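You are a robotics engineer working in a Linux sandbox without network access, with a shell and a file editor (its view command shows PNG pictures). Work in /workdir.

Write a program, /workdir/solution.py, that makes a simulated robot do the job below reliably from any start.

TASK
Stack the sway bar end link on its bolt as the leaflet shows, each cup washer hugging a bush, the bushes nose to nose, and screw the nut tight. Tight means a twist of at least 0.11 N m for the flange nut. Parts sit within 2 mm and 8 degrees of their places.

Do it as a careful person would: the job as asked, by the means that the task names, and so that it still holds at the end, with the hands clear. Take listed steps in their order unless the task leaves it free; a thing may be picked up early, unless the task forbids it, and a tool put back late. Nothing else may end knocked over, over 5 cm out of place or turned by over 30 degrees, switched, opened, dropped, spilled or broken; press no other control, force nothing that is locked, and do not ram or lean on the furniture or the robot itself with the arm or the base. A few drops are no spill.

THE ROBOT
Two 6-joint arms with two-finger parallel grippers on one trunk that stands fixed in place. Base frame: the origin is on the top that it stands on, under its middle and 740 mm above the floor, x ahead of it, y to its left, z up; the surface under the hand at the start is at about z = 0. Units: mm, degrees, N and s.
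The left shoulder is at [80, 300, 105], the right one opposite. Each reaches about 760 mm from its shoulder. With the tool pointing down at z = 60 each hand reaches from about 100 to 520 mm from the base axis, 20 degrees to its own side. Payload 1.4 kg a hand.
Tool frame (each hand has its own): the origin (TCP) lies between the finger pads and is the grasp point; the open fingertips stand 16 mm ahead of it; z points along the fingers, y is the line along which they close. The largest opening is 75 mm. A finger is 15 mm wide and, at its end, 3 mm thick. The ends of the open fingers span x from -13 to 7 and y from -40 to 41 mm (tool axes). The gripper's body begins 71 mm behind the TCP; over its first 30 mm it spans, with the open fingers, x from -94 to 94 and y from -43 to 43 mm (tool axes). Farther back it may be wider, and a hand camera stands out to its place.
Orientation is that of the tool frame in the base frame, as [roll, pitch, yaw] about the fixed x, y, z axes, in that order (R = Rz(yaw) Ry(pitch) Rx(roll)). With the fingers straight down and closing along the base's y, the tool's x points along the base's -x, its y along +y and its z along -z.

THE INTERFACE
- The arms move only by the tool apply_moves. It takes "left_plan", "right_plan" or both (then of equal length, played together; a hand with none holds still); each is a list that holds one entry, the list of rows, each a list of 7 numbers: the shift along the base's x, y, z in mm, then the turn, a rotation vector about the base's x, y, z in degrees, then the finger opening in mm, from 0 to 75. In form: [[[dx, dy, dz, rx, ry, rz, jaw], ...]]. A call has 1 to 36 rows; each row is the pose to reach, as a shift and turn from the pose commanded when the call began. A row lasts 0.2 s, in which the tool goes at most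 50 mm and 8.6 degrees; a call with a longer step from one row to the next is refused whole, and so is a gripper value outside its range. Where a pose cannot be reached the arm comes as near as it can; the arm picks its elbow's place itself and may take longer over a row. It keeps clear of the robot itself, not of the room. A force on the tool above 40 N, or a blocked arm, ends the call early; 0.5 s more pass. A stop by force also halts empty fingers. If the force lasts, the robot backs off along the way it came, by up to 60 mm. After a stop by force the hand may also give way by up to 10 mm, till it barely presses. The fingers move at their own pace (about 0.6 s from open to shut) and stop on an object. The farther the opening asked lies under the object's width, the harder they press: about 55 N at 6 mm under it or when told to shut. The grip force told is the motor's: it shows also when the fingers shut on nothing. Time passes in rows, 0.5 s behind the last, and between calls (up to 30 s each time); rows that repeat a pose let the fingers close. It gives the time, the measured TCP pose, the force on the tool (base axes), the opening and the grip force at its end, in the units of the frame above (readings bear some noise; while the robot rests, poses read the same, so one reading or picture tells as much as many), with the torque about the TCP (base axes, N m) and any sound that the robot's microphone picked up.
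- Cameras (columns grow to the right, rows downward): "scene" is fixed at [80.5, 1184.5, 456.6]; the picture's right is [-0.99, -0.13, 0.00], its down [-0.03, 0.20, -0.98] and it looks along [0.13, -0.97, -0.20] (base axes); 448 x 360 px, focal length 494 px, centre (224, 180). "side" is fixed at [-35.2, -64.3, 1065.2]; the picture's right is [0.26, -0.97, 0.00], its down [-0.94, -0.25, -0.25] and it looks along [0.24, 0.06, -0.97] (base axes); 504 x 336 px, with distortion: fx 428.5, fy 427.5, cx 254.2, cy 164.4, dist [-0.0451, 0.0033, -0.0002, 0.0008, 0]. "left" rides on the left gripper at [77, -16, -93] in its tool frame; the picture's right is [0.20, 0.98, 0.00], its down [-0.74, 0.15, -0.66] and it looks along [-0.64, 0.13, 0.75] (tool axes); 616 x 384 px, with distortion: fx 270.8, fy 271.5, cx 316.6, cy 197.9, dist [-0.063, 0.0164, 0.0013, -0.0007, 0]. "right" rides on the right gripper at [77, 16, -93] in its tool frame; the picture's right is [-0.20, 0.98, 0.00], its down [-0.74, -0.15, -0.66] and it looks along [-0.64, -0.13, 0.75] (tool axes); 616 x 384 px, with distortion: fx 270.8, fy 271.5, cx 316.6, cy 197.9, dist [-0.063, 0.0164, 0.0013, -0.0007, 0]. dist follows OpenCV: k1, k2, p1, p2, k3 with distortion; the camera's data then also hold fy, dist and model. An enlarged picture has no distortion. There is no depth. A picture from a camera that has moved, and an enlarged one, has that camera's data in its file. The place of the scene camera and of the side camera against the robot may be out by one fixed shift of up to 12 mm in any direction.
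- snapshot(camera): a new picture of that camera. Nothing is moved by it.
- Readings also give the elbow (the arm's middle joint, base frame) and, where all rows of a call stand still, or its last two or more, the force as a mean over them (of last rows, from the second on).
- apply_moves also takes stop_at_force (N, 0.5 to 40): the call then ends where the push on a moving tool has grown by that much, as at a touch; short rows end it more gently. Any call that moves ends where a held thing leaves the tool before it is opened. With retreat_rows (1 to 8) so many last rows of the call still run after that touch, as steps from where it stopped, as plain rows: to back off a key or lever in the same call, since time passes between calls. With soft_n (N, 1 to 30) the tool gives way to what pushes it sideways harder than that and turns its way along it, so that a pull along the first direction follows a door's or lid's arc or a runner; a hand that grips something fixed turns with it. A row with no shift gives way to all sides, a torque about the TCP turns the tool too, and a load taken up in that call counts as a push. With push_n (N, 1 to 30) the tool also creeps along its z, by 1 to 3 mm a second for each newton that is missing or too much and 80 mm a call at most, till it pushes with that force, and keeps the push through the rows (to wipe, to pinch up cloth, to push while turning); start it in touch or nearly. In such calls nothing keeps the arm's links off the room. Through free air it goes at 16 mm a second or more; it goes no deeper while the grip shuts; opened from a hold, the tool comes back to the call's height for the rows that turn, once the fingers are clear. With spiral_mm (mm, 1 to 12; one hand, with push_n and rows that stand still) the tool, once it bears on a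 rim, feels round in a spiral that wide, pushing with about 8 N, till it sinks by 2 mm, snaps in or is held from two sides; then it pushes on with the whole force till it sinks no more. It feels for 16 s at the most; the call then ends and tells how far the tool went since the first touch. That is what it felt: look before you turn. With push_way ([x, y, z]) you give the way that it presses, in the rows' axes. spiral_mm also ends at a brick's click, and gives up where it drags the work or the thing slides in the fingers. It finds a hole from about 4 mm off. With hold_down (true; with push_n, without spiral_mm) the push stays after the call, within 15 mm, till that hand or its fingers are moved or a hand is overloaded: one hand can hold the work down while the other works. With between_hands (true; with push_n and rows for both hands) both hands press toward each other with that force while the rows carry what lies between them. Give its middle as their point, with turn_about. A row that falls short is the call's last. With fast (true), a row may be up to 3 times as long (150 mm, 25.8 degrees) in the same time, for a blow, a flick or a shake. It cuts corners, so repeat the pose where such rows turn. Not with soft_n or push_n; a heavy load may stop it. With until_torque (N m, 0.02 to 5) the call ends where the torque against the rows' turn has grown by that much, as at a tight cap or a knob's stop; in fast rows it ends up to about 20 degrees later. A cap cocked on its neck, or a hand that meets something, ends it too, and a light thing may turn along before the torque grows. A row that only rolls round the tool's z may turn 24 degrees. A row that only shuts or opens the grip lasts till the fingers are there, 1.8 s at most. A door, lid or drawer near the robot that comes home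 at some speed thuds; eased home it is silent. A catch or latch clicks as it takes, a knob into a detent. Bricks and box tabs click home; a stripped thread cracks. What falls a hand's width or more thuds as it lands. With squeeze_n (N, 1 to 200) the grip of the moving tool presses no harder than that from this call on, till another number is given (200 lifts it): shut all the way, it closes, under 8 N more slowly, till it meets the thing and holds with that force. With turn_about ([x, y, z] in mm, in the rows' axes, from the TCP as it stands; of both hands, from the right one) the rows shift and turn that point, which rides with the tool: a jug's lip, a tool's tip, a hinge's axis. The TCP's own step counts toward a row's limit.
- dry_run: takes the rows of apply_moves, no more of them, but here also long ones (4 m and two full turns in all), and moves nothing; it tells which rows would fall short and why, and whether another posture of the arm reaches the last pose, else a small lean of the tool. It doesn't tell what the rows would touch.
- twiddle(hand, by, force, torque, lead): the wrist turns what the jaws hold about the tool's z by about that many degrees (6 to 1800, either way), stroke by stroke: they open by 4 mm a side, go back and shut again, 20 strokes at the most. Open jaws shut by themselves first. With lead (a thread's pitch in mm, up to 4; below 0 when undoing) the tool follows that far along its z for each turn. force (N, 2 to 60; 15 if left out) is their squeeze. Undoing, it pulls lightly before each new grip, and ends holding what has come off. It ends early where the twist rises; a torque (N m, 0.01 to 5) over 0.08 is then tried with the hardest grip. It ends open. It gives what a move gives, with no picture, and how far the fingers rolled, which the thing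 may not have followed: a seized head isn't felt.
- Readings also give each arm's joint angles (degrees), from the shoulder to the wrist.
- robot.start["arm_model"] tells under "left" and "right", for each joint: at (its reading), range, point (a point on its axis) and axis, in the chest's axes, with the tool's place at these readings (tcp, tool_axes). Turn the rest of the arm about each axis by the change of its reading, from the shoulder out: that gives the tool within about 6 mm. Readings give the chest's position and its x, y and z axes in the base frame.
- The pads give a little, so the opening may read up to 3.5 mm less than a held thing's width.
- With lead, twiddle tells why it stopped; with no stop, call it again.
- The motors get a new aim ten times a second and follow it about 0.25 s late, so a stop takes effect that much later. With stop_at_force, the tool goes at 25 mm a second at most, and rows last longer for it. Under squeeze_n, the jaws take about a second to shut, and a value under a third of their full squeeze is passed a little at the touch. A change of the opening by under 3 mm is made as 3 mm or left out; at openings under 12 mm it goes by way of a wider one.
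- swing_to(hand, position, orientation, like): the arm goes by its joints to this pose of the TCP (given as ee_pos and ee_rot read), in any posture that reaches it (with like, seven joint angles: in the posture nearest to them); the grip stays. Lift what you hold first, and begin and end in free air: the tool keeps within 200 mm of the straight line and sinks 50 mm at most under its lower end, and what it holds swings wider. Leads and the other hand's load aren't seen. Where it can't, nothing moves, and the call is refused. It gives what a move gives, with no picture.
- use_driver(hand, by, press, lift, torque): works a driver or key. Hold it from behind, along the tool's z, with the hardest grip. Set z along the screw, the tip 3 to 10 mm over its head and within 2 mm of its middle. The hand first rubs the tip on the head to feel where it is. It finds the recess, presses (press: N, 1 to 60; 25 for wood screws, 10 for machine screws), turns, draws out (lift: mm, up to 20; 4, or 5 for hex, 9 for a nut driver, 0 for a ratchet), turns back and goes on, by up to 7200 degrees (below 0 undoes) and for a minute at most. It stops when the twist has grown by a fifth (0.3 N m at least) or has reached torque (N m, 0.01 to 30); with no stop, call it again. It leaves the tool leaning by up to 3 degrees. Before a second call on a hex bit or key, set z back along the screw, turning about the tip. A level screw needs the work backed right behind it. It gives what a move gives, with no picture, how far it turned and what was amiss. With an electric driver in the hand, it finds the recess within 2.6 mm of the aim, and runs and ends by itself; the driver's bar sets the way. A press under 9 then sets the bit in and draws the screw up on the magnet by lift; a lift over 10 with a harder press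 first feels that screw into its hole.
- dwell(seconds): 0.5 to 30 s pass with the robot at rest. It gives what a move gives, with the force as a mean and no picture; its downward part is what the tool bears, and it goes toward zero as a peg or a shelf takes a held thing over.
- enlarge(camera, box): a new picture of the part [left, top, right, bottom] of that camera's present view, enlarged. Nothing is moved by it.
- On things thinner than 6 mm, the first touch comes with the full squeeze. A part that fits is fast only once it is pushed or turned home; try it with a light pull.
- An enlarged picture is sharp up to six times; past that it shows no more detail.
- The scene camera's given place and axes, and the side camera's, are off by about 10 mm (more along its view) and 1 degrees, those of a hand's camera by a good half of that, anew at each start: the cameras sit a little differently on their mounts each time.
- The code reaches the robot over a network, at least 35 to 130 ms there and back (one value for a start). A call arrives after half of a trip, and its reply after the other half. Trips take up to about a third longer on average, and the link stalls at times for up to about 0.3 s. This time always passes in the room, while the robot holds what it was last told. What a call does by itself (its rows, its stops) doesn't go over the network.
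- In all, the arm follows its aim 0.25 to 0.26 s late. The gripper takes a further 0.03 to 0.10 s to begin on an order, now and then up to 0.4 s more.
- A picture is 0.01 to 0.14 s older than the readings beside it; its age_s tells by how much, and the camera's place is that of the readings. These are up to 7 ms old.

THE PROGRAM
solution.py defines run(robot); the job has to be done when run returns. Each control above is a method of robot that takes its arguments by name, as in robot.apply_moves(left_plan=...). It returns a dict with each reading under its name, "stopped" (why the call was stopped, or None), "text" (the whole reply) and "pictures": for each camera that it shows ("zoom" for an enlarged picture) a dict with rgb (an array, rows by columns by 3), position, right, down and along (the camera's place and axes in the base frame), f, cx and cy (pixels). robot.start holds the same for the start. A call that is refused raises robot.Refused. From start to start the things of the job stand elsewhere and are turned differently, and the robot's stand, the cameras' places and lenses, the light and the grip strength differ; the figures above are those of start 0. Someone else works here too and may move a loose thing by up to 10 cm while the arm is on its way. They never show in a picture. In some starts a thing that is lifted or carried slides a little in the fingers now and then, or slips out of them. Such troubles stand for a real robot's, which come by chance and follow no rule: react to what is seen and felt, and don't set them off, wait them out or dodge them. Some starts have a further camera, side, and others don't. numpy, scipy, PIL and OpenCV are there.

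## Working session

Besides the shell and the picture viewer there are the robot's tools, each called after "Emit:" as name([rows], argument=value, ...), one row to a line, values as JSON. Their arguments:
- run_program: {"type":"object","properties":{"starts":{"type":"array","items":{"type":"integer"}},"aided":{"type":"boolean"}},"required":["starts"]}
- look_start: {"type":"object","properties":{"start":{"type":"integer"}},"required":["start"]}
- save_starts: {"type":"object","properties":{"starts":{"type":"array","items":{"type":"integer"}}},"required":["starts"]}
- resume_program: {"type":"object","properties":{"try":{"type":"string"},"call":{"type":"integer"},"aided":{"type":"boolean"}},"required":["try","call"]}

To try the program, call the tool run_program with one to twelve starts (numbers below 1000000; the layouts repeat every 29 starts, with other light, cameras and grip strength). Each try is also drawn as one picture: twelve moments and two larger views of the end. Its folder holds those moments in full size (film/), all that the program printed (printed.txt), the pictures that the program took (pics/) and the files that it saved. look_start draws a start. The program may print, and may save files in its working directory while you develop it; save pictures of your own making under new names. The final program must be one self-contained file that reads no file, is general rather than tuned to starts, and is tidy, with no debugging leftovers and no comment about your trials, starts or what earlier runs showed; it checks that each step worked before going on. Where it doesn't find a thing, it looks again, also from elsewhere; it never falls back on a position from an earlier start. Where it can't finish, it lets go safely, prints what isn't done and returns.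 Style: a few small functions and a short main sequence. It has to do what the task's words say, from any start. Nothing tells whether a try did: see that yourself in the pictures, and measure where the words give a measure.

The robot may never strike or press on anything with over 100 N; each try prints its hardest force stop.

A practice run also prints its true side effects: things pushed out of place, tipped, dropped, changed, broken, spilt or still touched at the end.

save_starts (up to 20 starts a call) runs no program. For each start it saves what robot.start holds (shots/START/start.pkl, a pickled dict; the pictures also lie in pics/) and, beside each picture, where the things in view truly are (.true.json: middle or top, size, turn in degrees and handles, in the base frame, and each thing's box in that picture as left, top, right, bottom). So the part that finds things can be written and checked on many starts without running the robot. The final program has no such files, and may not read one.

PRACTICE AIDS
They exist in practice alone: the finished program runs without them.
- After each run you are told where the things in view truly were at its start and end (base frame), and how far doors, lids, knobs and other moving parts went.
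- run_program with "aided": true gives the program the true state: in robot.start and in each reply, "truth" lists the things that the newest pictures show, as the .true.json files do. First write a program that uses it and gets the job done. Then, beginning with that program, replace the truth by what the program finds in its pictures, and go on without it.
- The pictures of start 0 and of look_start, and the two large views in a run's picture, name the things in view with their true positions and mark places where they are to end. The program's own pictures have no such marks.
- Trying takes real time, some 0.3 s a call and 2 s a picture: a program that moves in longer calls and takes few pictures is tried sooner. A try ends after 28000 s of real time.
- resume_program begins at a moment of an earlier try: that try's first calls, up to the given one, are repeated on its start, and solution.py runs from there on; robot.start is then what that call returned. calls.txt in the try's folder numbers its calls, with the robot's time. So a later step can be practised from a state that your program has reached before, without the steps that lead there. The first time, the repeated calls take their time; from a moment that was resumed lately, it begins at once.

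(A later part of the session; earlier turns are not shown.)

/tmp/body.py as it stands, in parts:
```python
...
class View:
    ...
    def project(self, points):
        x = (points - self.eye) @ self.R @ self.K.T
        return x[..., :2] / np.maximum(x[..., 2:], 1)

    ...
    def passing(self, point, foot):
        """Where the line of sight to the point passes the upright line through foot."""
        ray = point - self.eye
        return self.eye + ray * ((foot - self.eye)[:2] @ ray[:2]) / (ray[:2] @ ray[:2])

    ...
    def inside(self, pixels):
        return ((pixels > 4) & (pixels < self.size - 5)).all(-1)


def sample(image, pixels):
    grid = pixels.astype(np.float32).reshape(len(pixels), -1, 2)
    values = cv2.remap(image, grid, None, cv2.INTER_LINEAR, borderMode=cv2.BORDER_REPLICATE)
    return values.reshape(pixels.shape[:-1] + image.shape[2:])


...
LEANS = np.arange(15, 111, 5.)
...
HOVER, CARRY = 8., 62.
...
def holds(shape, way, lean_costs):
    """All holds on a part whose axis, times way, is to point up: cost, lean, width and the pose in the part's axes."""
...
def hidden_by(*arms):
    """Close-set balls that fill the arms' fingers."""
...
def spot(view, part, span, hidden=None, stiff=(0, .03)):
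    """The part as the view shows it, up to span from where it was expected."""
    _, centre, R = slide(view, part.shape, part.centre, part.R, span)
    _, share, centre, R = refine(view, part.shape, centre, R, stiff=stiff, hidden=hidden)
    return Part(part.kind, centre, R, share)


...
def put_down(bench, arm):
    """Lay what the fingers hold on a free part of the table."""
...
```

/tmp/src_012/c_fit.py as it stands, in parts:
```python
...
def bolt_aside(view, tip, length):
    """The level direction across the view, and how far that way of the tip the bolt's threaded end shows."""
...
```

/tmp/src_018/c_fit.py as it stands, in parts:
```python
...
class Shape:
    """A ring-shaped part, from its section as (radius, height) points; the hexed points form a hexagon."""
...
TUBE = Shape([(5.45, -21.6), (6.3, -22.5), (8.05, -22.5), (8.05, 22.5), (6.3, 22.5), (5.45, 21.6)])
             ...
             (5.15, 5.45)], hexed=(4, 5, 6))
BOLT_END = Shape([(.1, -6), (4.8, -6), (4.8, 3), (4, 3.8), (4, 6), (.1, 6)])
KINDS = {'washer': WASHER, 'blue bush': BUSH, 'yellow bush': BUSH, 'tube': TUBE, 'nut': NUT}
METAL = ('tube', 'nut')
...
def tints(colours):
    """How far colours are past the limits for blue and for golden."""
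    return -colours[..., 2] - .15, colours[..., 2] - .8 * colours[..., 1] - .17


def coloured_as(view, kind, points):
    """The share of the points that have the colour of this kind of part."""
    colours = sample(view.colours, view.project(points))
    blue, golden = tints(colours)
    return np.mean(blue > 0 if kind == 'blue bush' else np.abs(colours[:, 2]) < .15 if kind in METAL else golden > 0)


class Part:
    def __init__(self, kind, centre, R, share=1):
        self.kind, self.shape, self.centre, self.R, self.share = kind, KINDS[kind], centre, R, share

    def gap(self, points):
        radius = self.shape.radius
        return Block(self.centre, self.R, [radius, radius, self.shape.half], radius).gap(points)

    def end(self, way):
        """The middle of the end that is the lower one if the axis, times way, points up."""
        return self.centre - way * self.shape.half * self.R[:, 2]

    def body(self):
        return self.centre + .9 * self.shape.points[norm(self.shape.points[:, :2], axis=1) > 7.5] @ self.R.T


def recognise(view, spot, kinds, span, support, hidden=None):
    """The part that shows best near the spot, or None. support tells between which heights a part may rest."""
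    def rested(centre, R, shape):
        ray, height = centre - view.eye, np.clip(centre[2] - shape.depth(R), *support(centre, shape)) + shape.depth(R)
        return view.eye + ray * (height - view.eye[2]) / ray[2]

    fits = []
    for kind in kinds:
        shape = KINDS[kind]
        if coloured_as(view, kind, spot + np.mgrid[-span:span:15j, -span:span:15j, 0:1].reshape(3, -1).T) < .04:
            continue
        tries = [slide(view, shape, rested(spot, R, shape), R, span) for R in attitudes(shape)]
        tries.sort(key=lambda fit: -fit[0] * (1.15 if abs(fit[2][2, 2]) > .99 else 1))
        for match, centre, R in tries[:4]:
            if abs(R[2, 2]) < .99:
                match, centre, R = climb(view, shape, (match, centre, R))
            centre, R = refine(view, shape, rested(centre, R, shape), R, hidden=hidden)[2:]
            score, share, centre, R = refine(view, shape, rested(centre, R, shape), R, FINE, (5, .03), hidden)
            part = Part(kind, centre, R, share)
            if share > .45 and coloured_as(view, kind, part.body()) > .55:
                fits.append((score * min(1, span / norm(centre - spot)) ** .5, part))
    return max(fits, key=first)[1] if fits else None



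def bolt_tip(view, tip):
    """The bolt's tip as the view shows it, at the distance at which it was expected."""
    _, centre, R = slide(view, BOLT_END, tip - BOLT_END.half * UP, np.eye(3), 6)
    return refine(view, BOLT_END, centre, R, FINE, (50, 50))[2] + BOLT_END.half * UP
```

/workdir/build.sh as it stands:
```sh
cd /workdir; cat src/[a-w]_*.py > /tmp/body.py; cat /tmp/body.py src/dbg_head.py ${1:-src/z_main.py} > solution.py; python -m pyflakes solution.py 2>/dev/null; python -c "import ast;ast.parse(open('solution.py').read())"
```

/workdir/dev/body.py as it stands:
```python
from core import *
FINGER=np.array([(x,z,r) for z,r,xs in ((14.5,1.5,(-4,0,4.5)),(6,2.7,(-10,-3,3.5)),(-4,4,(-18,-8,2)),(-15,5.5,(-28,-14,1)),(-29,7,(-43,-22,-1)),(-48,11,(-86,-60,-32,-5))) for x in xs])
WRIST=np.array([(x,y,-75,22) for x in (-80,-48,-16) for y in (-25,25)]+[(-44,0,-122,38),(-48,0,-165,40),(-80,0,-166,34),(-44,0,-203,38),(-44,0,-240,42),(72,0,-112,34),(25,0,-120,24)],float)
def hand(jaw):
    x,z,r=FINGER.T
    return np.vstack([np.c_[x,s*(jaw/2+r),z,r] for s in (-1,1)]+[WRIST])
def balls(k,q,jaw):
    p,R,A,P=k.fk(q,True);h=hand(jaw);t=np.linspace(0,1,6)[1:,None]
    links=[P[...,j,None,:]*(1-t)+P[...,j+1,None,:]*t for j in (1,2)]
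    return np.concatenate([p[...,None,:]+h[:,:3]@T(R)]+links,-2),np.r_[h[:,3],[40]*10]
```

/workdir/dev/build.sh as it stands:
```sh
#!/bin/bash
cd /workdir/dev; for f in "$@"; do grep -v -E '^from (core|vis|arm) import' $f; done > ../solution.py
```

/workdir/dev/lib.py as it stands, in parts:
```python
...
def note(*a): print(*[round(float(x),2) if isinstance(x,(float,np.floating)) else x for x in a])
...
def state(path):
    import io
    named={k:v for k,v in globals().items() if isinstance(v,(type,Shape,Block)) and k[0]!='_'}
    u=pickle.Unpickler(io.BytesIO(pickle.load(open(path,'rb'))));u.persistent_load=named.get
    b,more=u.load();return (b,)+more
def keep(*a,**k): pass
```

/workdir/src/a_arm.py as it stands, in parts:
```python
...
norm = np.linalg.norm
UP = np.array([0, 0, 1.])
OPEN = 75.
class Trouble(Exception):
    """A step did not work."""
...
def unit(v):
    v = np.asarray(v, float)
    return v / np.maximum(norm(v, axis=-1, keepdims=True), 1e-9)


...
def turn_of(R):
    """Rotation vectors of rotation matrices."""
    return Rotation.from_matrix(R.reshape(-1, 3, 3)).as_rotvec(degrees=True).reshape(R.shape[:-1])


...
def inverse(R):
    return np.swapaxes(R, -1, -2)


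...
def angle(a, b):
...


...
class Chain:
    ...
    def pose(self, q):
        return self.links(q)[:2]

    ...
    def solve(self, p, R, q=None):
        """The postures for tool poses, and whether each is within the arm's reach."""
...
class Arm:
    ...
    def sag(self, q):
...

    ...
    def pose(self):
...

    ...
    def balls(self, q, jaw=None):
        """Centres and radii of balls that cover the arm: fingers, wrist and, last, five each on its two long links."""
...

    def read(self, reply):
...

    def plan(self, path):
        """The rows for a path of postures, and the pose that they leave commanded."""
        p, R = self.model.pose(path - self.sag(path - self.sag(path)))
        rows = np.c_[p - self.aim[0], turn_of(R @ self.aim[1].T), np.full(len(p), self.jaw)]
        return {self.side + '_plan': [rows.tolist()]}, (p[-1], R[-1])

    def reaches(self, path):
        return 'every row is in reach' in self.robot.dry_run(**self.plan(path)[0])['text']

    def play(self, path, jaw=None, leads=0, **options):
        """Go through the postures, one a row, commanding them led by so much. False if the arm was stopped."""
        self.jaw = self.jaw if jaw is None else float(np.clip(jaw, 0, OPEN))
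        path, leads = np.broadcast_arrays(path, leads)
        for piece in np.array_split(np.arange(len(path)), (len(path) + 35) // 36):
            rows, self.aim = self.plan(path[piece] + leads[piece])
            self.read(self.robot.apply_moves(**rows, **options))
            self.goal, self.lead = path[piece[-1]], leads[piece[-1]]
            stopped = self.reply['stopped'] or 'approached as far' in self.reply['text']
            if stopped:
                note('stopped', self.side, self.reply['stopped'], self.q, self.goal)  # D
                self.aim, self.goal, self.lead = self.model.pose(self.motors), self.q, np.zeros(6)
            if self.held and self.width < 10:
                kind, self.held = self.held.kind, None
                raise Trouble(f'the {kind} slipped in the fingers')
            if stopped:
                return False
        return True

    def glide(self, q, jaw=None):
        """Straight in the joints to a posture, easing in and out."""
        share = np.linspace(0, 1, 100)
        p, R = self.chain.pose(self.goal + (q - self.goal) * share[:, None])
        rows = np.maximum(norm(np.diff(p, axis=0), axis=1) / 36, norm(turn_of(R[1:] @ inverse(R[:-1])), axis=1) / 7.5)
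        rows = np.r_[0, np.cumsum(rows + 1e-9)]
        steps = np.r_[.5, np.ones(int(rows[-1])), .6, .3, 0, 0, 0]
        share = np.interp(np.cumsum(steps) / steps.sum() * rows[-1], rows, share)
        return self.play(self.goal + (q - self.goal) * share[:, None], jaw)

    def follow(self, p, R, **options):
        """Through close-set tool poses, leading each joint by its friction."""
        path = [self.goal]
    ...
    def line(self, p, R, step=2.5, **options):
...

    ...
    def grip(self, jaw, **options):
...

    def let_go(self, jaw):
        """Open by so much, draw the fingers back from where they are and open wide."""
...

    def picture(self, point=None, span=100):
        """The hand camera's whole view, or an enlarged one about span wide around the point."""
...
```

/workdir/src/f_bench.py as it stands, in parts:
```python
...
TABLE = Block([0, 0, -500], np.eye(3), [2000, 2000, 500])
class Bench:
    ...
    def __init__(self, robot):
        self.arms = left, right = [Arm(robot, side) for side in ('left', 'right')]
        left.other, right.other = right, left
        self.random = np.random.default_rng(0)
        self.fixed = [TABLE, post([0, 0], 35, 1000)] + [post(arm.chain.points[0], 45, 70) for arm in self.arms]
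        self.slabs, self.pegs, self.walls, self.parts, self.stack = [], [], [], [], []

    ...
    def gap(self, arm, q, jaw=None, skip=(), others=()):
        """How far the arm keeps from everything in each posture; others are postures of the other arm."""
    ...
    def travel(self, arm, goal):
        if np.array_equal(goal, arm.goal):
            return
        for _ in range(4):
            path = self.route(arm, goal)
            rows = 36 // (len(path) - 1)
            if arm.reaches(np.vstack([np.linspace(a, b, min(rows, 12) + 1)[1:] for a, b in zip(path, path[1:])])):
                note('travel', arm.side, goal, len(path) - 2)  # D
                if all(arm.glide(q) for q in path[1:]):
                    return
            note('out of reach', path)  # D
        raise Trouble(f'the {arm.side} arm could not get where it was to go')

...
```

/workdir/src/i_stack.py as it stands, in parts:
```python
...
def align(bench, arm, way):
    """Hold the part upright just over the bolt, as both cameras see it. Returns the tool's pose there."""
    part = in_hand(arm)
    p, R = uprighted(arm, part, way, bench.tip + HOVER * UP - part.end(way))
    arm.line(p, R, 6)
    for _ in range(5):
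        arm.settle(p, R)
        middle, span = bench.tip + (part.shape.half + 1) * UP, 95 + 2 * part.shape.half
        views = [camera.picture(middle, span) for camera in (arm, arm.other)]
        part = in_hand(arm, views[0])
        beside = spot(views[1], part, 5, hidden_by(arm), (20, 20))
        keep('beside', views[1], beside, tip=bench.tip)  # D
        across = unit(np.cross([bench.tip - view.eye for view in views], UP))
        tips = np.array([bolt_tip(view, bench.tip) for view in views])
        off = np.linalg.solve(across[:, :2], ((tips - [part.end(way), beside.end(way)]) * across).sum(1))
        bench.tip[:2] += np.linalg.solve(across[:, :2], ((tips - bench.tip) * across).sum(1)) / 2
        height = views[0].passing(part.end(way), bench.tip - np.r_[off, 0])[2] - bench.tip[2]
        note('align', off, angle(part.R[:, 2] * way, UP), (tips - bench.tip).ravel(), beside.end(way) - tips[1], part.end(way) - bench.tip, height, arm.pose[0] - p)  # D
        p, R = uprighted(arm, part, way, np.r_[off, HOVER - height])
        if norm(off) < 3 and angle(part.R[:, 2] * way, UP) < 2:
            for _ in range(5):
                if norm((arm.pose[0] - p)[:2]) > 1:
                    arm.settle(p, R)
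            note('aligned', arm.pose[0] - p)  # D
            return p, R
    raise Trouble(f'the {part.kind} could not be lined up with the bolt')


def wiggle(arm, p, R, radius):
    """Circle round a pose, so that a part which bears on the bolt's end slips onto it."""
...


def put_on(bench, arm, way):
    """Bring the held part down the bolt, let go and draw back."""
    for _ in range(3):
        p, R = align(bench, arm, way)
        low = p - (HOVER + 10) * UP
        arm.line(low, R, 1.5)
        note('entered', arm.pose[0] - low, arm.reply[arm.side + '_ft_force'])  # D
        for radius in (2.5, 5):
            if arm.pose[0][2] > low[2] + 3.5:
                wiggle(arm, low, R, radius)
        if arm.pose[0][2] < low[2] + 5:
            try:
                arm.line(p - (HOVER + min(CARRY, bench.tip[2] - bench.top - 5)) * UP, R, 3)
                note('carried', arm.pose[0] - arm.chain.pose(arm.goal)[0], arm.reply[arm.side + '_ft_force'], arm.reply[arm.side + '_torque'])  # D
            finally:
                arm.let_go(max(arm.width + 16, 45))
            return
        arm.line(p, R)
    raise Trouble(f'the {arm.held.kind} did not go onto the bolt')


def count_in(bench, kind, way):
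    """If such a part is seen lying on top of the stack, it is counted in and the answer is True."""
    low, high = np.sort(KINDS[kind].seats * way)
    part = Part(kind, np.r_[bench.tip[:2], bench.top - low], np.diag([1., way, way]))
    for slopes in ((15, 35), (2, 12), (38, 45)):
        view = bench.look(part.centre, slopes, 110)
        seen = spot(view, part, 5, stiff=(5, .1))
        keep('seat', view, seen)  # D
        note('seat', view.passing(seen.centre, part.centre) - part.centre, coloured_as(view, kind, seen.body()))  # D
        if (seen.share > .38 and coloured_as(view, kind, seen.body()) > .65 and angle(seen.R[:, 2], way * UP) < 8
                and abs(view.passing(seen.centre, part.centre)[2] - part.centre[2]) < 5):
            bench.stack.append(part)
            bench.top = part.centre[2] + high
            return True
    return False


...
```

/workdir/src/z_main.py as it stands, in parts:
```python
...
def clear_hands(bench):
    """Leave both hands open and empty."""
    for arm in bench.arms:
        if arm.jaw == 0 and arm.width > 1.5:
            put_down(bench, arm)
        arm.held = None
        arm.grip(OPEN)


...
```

View /workdir/dev/m.png

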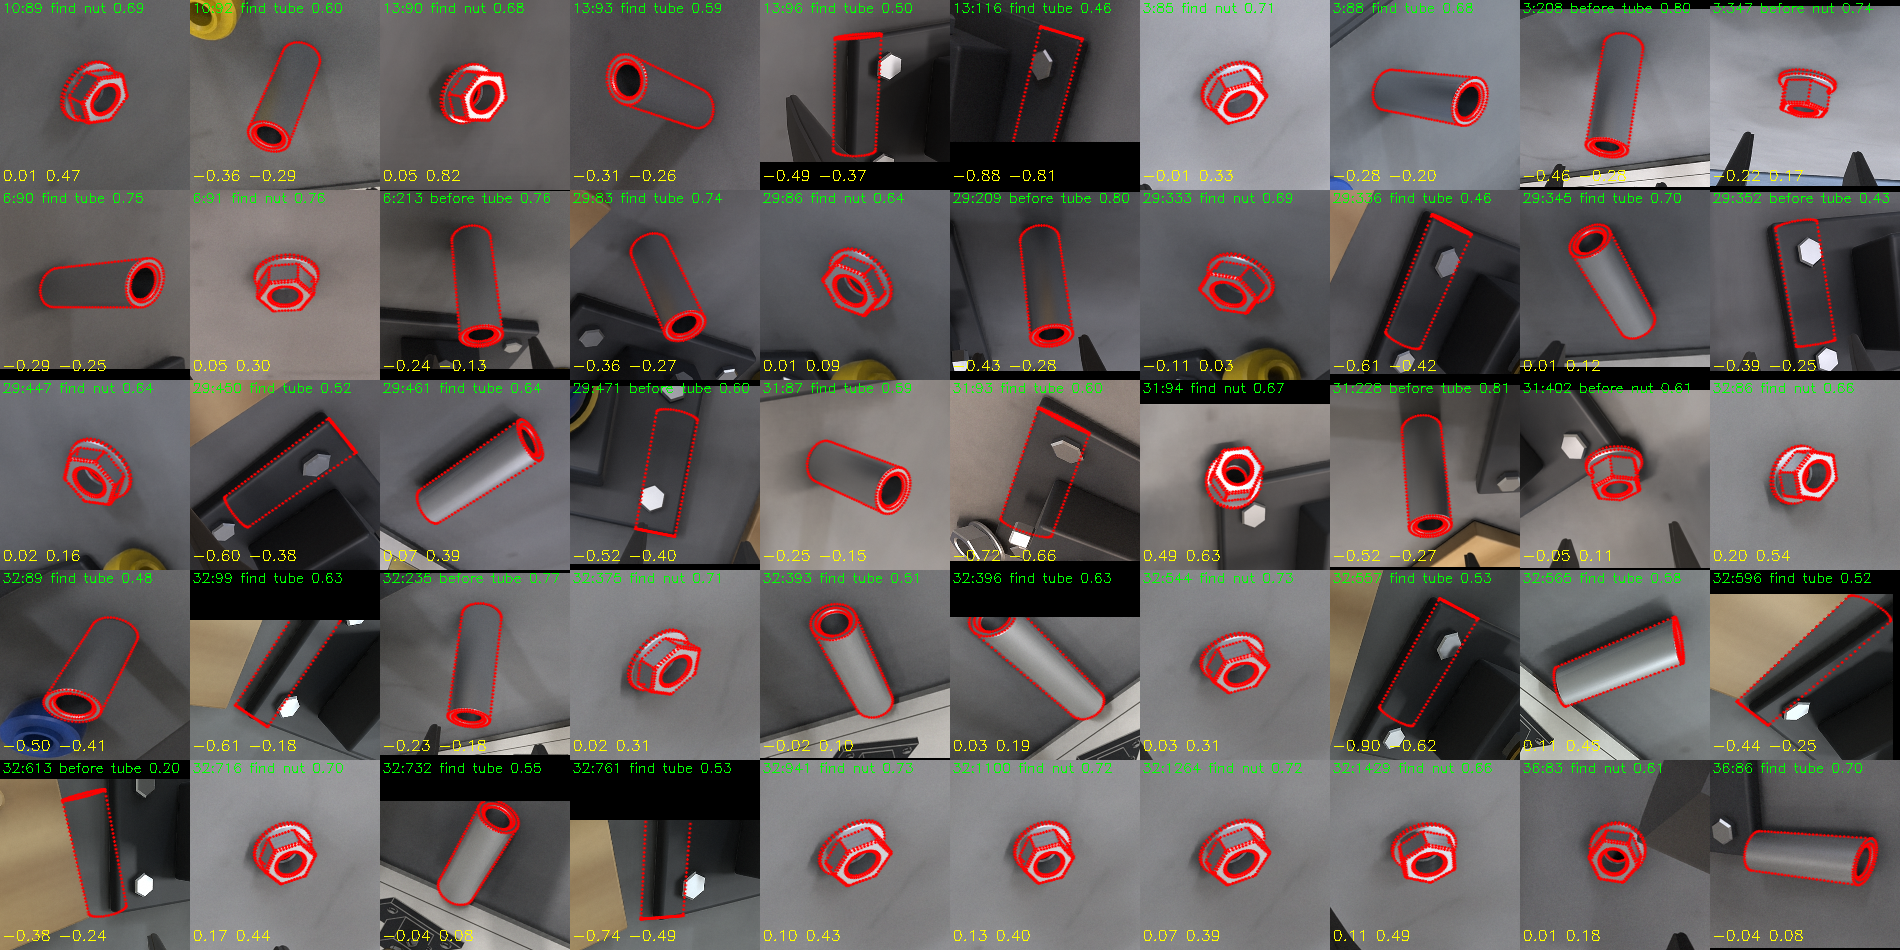

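```bash
cd /workdir; python - <<'E'
def sub(f,a,b):
    s=open(f).read(); assert a in s,(f,a); open(f,'w').write(s.replace(a,b))
f='src/c_fit.py'; s=open(f).read()
s=s[:s.index('\ndef bolt_tip')]+'''def bolt_aside(view, tip, bare):
    """How far the bolt stands beside the expected tip, by the upright edges of its bare length, and that direction."""
    across = unit(np.cross(tip - view.eye, UP))
    aside, down = np.arange(-140, 141) / 10, np.arange(3, min(bare - 1.5, 36), .25)
    pixels = view.project(tip + aside[:, None, None] * across - down[:, None] * UP)
    if view.inside(pixels).all(0).sum() < 12:
        raise Trouble('the bolt is out of sight')
    strip = sample(view.colours, pixels)[:, view.inside(pixels).all(0)]
    sideways, upward = [norm(ndimage.gaussian_filter(strip, (1, 3.5, 0), order), axis=2) for order in ((1, 0, 0), (0, 1, 0))]
    upright = np.median(np.maximum(0, sideways - .8 * upward), 1)
    out = np.abs(np.arange(-60, 61)) / 10 - 4.75
    stamp = np.exp(-.5 * (out / .3) ** 2) + .25 * (out < 0) - .4 * (out > .55)
    match, aside = np.correlate(upright / (upright + .005), stamp, 'valid'), aside[60:-60]
    return aside[np.argmax(match - .03 * aside ** 2)], across


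'''
s=s.replace("BOLT_END = Shape([(.1, -6), (4.8, -6), (4.8, 3), (4, 3.8), (4, 6), (.1, 6)])\n","")
a=s.index('def coloured_as'); b=s.index('class Part:')
s=s[:a]+'''def coloured_as(view, kind, points, darkest=-np.inf):
    """The share of the points that have the colour of this kind of part; metal is grey and no darker than given."""
    colours = sample(view.colours, view.project(points))
    blue, golden = tints(colours)
    grey = (np.abs(colours[:, 2]) < .15) & (colours[:, 0] > darkest)
    return np.mean(blue > 0 if kind == 'blue bush' else grey if kind in METAL else golden > 0)


'''+s[b:]
s=s.replace('''            if share > .45 and coloured_as(view, kind, part.body()) > .55:''','''            if share > .42 and coloured_as(view, kind, part.body(), -.3 if abs(R[2, 2]) < .7 else -.8) > .55:''')
open(f,'w').write(s)
f='src/a_arm.py'; s=open(f).read()
a=s.index('    def plan(self'); b=s.index('    def glide')
s=s[:a]+'''    def plan(self, path):
        """The rows for a path of postures, and the pose that they leave commanded."""
        p, R = self.model.pose(path - self.sag(path - self.sag(path)))
        turns = turn_of(R @ self.aim[1].T)
        for before, row in zip(turns, turns[1:]):
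            if norm(row - before) > 180:
                row -= 360 * unit(row)
        return {self.side + '_plan': [np.c_[p - self.aim[0], turns, np.full(len(p), self.jaw)].tolist()]}, (p[-1], R[-1])

    def reaches(self, path):
        return 'every row is in reach' in self.robot.dry_run(**self.plan(path)[0])['text']

    def rows(self, path):
        """How many rows each step of a path needs."""
        p, R = self.chain.pose(path)
        return np.maximum(norm(np.diff(p, axis=0), axis=1) / 40, norm(turn_of(R[1:] @ inverse(R[:-1])), axis=1) / 7.6) + 1e-9

    def play(self, path, jaw=None, leads=0, **options):
        """Go through the postures, commanding them led by so much. False if the arm was stopped."""
        self.jaw = self.jaw if jaw is None else float(np.clip(jaw, 0, OPEN))
        path, leads = np.broadcast_arrays(path, leads)
        led = np.vstack([self.goal + self.lead, path + leads])
        led = np.vstack([np.linspace(a, b, int(n) + 2)[1:] for a, b, n in zip(led, led[1:], self.rows(led))])
        for piece in np.array_split(led, (len(led) + 35) // 36):
            rows, aim = self.plan(piece)
            try:
                self.read(self.robot.apply_moves(**rows, **options))
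            except self.robot.Refused as refusal:
                raise Trouble(f'a move was refused ({refusal})')
            self.aim, self.goal, self.lead = aim, piece[-1] - leads[-1], leads[-1]
            stopped = self.reply['stopped'] or 'approached as far' in self.reply['text']
            if stopped:
                note('stopped', self.side, self.reply['stopped'], self.q, self.goal)  # D
                self.aim, self.goal, self.lead = self.model.pose(self.motors), self.q, np.zeros(6)
            if self.held and self.width < 11:
                kind, self.held = self.held.kind, None
                raise Trouble(f'the {kind} slipped in the fingers')
            if stopped:
                return False
        return True

'''+s[b:]
s=s.replace('''        p, R = self.chain.pose(self.goal + (q - self.goal) * share[:, None])
        rows = np.maximum(norm(np.diff(p, axis=0), axis=1) / 36, norm(turn_of(R[1:] @ inverse(R[:-1])), axis=1) / 7.5)
        rows = np.r_[0, np.cumsum(rows + 1e-9)]
''','''        rows = np.r_[0, np.cumsum(1.05 * self.rows(self.goal + (q - self.goal) * share[:, None]))]
''')
open(f,'w').write(s)
sub('src/f_bench.py',"        if np.array_equal(goal, arm.goal):","        if np.abs(goal - arm.goal).max() < .01:")
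f='src/i_stack.py'
sub(f,'''        middle, span = bench.tip + (part.shape.half + 1) * UP, 95 + 2 * part.shape.half
''','''        middle, span = bench.tip + (part.shape.half - 5) * UP, 100 + 1.8 * part.shape.half
''')
sub(f,'''        across = unit(np.cross([bench.tip - view.eye for view in views], UP))
        tips = np.array([bolt_tip(view, bench.tip) for view in views])
        off = np.linalg.solve(across[:, :2], ((tips - [part.end(way), beside.end(way)]) * across).sum(1))
        bench.tip[:2] += np.linalg.solve(across[:, :2], ((tips - bench.tip) * across).sum(1)) / 2
''','''        aside, across = map(np.array, zip(*[bolt_aside(view, bench.tip, bench.tip[2] - bench.top) for view in views]))
        off = np.linalg.solve(across[:, :2], aside + ((bench.tip - [part.end(way), beside.end(way)]) * across).sum(1))
        bench.sightings.append(bench.tip[:2] + np.linalg.solve(across[:, :2], aside))
        bench.tip[:2] = np.median(bench.sightings, 0)
''')
sub(f,"(tips - bench.tip).ravel(), beside.end(way) - tips[1], part.end(way) - bench.tip, height,","aside, bench.tip, part.end(way) - bench.tip, height,")
sub('src/f_bench.py',"self.slabs, self.pegs, self.walls, self.parts, self.stack = [], [], [], [], []","self.slabs, self.pegs, self.walls, self.parts, self.stack, self.sightings = [], [], [], [], [], []")
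s=open(f).read(); a=s.index('def put_on'); b=s.index('def count_in')
s=s[:a]+'''def entered(bench, arm, way, p):
    """Whether the tool has got down to p with the part still upright in it."""
    (at, R), held = arm.pose, arm.held
    if at[2] > p[2] + 5 or norm((at - p)[:2]) > 3.5:
        return False
    view = arm.picture(at + R @ held.centre)
    part = spot(view, Part(held.kind, at + R @ held.centre, R @ held.R), 6, hidden_by(arm))
    keep('on', view, part); note('on', view.passing(part.end(way), bench.tip) - bench.tip, angle(part.R[:, 2] * way, UP))  # D
    return part.share > .35 and angle(part.R[:, 2] * way, UP) < 7 and view.passing(part.end(way), bench.tip)[2] < bench.tip[2] - 3


def put_on(bench, arm, way):
    """Bring the held part down the bolt, let go and draw back."""
    for _ in range(3):
        p, R = align(bench, arm, way)
        low = p - (HOVER + 10) * UP
        arm.line(low, R, 1.5)
        note('entered', arm.pose[0] - low, arm.reply[arm.side + '_ft_force'])  # D
        for radius in (2.5, 4.5):
            if arm.pose[0][2] > low[2] + 3.5 and norm((arm.pose[0] - low)[:2]) < 3.5:
                wiggle(arm, low, R, radius)
        if entered(bench, arm, way, low):
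            try:
                arm.line(p - (HOVER + min(CARRY, bench.tip[2] - bench.top - 5)) * UP, R, 3)
                note('carried', arm.pose[0] - arm.chain.pose(arm.goal)[0], arm.reply[arm.side + '_ft_force'], arm.reply[arm.side + '_torque'])  # D
            finally:
                arm.let_go(max(arm.width + 16, 45))
            return
        arm.line(p, R)
    raise Trouble(f'the {arm.held.kind} did not go onto the bolt')


'''+s[b:]
s=s.replace("(seen.share > .38 and coloured_as","(seen.share > (.47 if kind == 'tube' else .38) and coloured_as")
open(f,'w').write(s)
sub('src/z_main.py','''        if arm.jaw == 0 and arm.width > 1.5:
            put_down(bench, arm)
        arm.held = None
        arm.grip(OPEN)
''','''        on_bolt = bench.bolt.gap(arm.pose[0]) < 25
        if on_bolt and not arm.held and not 1.5 < arm.width < 7:
            arm.let_go(max(arm.width, 45))
        elif arm.jaw == 0 and arm.width > 1.5:
            arm.line(arm.pose[0] + 25 * on_bolt * UP, arm.pose[1])
            put_down(bench, arm)
        arm.grip(OPEN)
''')
E
cd dev; cat > t.py <<'E'
from lib import *
b,=state('/workdir/runs/019_start32/state_trouble441.pkl')
print(b.leaflet.centre,b.leaflet.R)
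t=[p for p in b.parts if p.kind=='tube'][0];print(t.centre,t.R[:,2],b.leaflet.gap(np.array([t.end(1),t.end(-1),t.centre])))
for arm in b.arms:
  for way in (1,-1):
    cost,k,width,p,R=holds(TUBE,way,np.zeros(len(LEANS)))
    u=(t.R@R)[:,2,2]<-.5;k,p,R=k[u],p[u],R[u]
    at,T=t.centre+p@t.R.T,t.R@R
    qs,ok=arm.chain.solve(np.array([at,at-15*T[...,2],at-40*T[...,2],at+40*UP]),T)
    g=np.flatnonzero(ok.all(0));print(arm.side,way,u.sum(),ok.sum(1),len(g))
    if len(g):
        gaps=b.gap(arm,qs[:,g],23,skip=[t,TABLE]+b.slabs).min(0);balls,r=arm.balls(qs[0,g],23);low=(balls[...,2]+3-r).min(1)
        for i in np.argsort(-np.minimum(gaps,low))[:4]: print('   ',LEANS[k[g[i]]],gaps[i].round(1),low[i].round(1),qs[0,g[i]])
E
python t.py
```

```text
[559.13 -57.3  120.  ] [[ 0.05  0.51 -0.86]
 [-1.    0.03 -0.05]
 [ 0.    0.86  0.51]]
[435.27  -6.64   5.02] [-0.97  0.24  0.03] [ 8.48 46.53 27.31]
left 1 360 [0 0 0 0] 0
left -1 340 [65 64 59 59] 58
    110.0 -2.7 1.5 [ 40.6   49.39  57.47  57.97 100.49  22.96]
    110.0 -6.9 -3.7 [ 40.46  49.9   57.73  57.16 100.45  22.82]
    110.0 -8.3 1.8 [37.2  43.93 67.46 49.05 90.98 22.53]
    105.0 -11.6 1.9 [39.78 56.59 43.81 68.9  98.23 23.07]
right 1 360 [20 28 62 20] 20
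    70.0 -36.2 -8.6 [  39.9    22.01  139.77  -41.01   77.96 -112.01]
    40.0 -37.1 -37.6 [  55.48   30.17  128.25  -29.11  123.79 -112.28]
    45.0 -37.6 -30.5 [  53.81   27.33  128.93  -25.77  117.83 -112.64]
    40.0 -38.1 -34.6 [  55.99   29.1   129.01  -28.55  124.17 -111.86]
right -1 340 [113 109 102 102] 101
    110.0 -2.7 1.5 [37.03 39.64 74.12 47.85 99.6  47.11]
    110.0 -6.9 -3.7 [36.91 40.25 74.3  47.04 99.56 46.99]
    110.0 -8.3 1.8 [ 39.39  49.27  56.71  63.74 105.93  47.87]
    105.0 -11.4 -5.4 [32.9  36.33 82.56 38.21 88.42 45.8 ]
```

```bash
cd /workdir && cat build.sh && wc -l src/*.py && ls runs | tail -20
```

```text
cd /workdir; cat src/[a-w]_*.py > /tmp/body.py; cat /tmp/body.py src/dbg_head.py ${1:-src/z_main.py} > solution.py; python -m pyflakes solution.py 2>/dev/null; python -c "import ast;ast.parse(open('solution.py').read())"
  316 src/a_arm.py
   43 src/b_view.py
  229 src/c_fit.py
   80 src/d_calib.py
   47 src/dbg_head.py
   88 src/e_room.py
  210 src/f_bench.py
  132 src/g_grasp.py
  130 src/h_fetch.py
  180 src/i_stack.py
   14 src/x_exp.py
   40 src/x_nut.py
   43 src/z_main.py
 1552 total
012_start10
012_start2
012_start22
012_start3
012_start7
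013_start10
013_start3
013_start7
014_start7
015_start7
016_start10
016_start13
016_start3
016_start6
017_start3
018_start3
019_start29
019_start31
019_start32
019_start36
```

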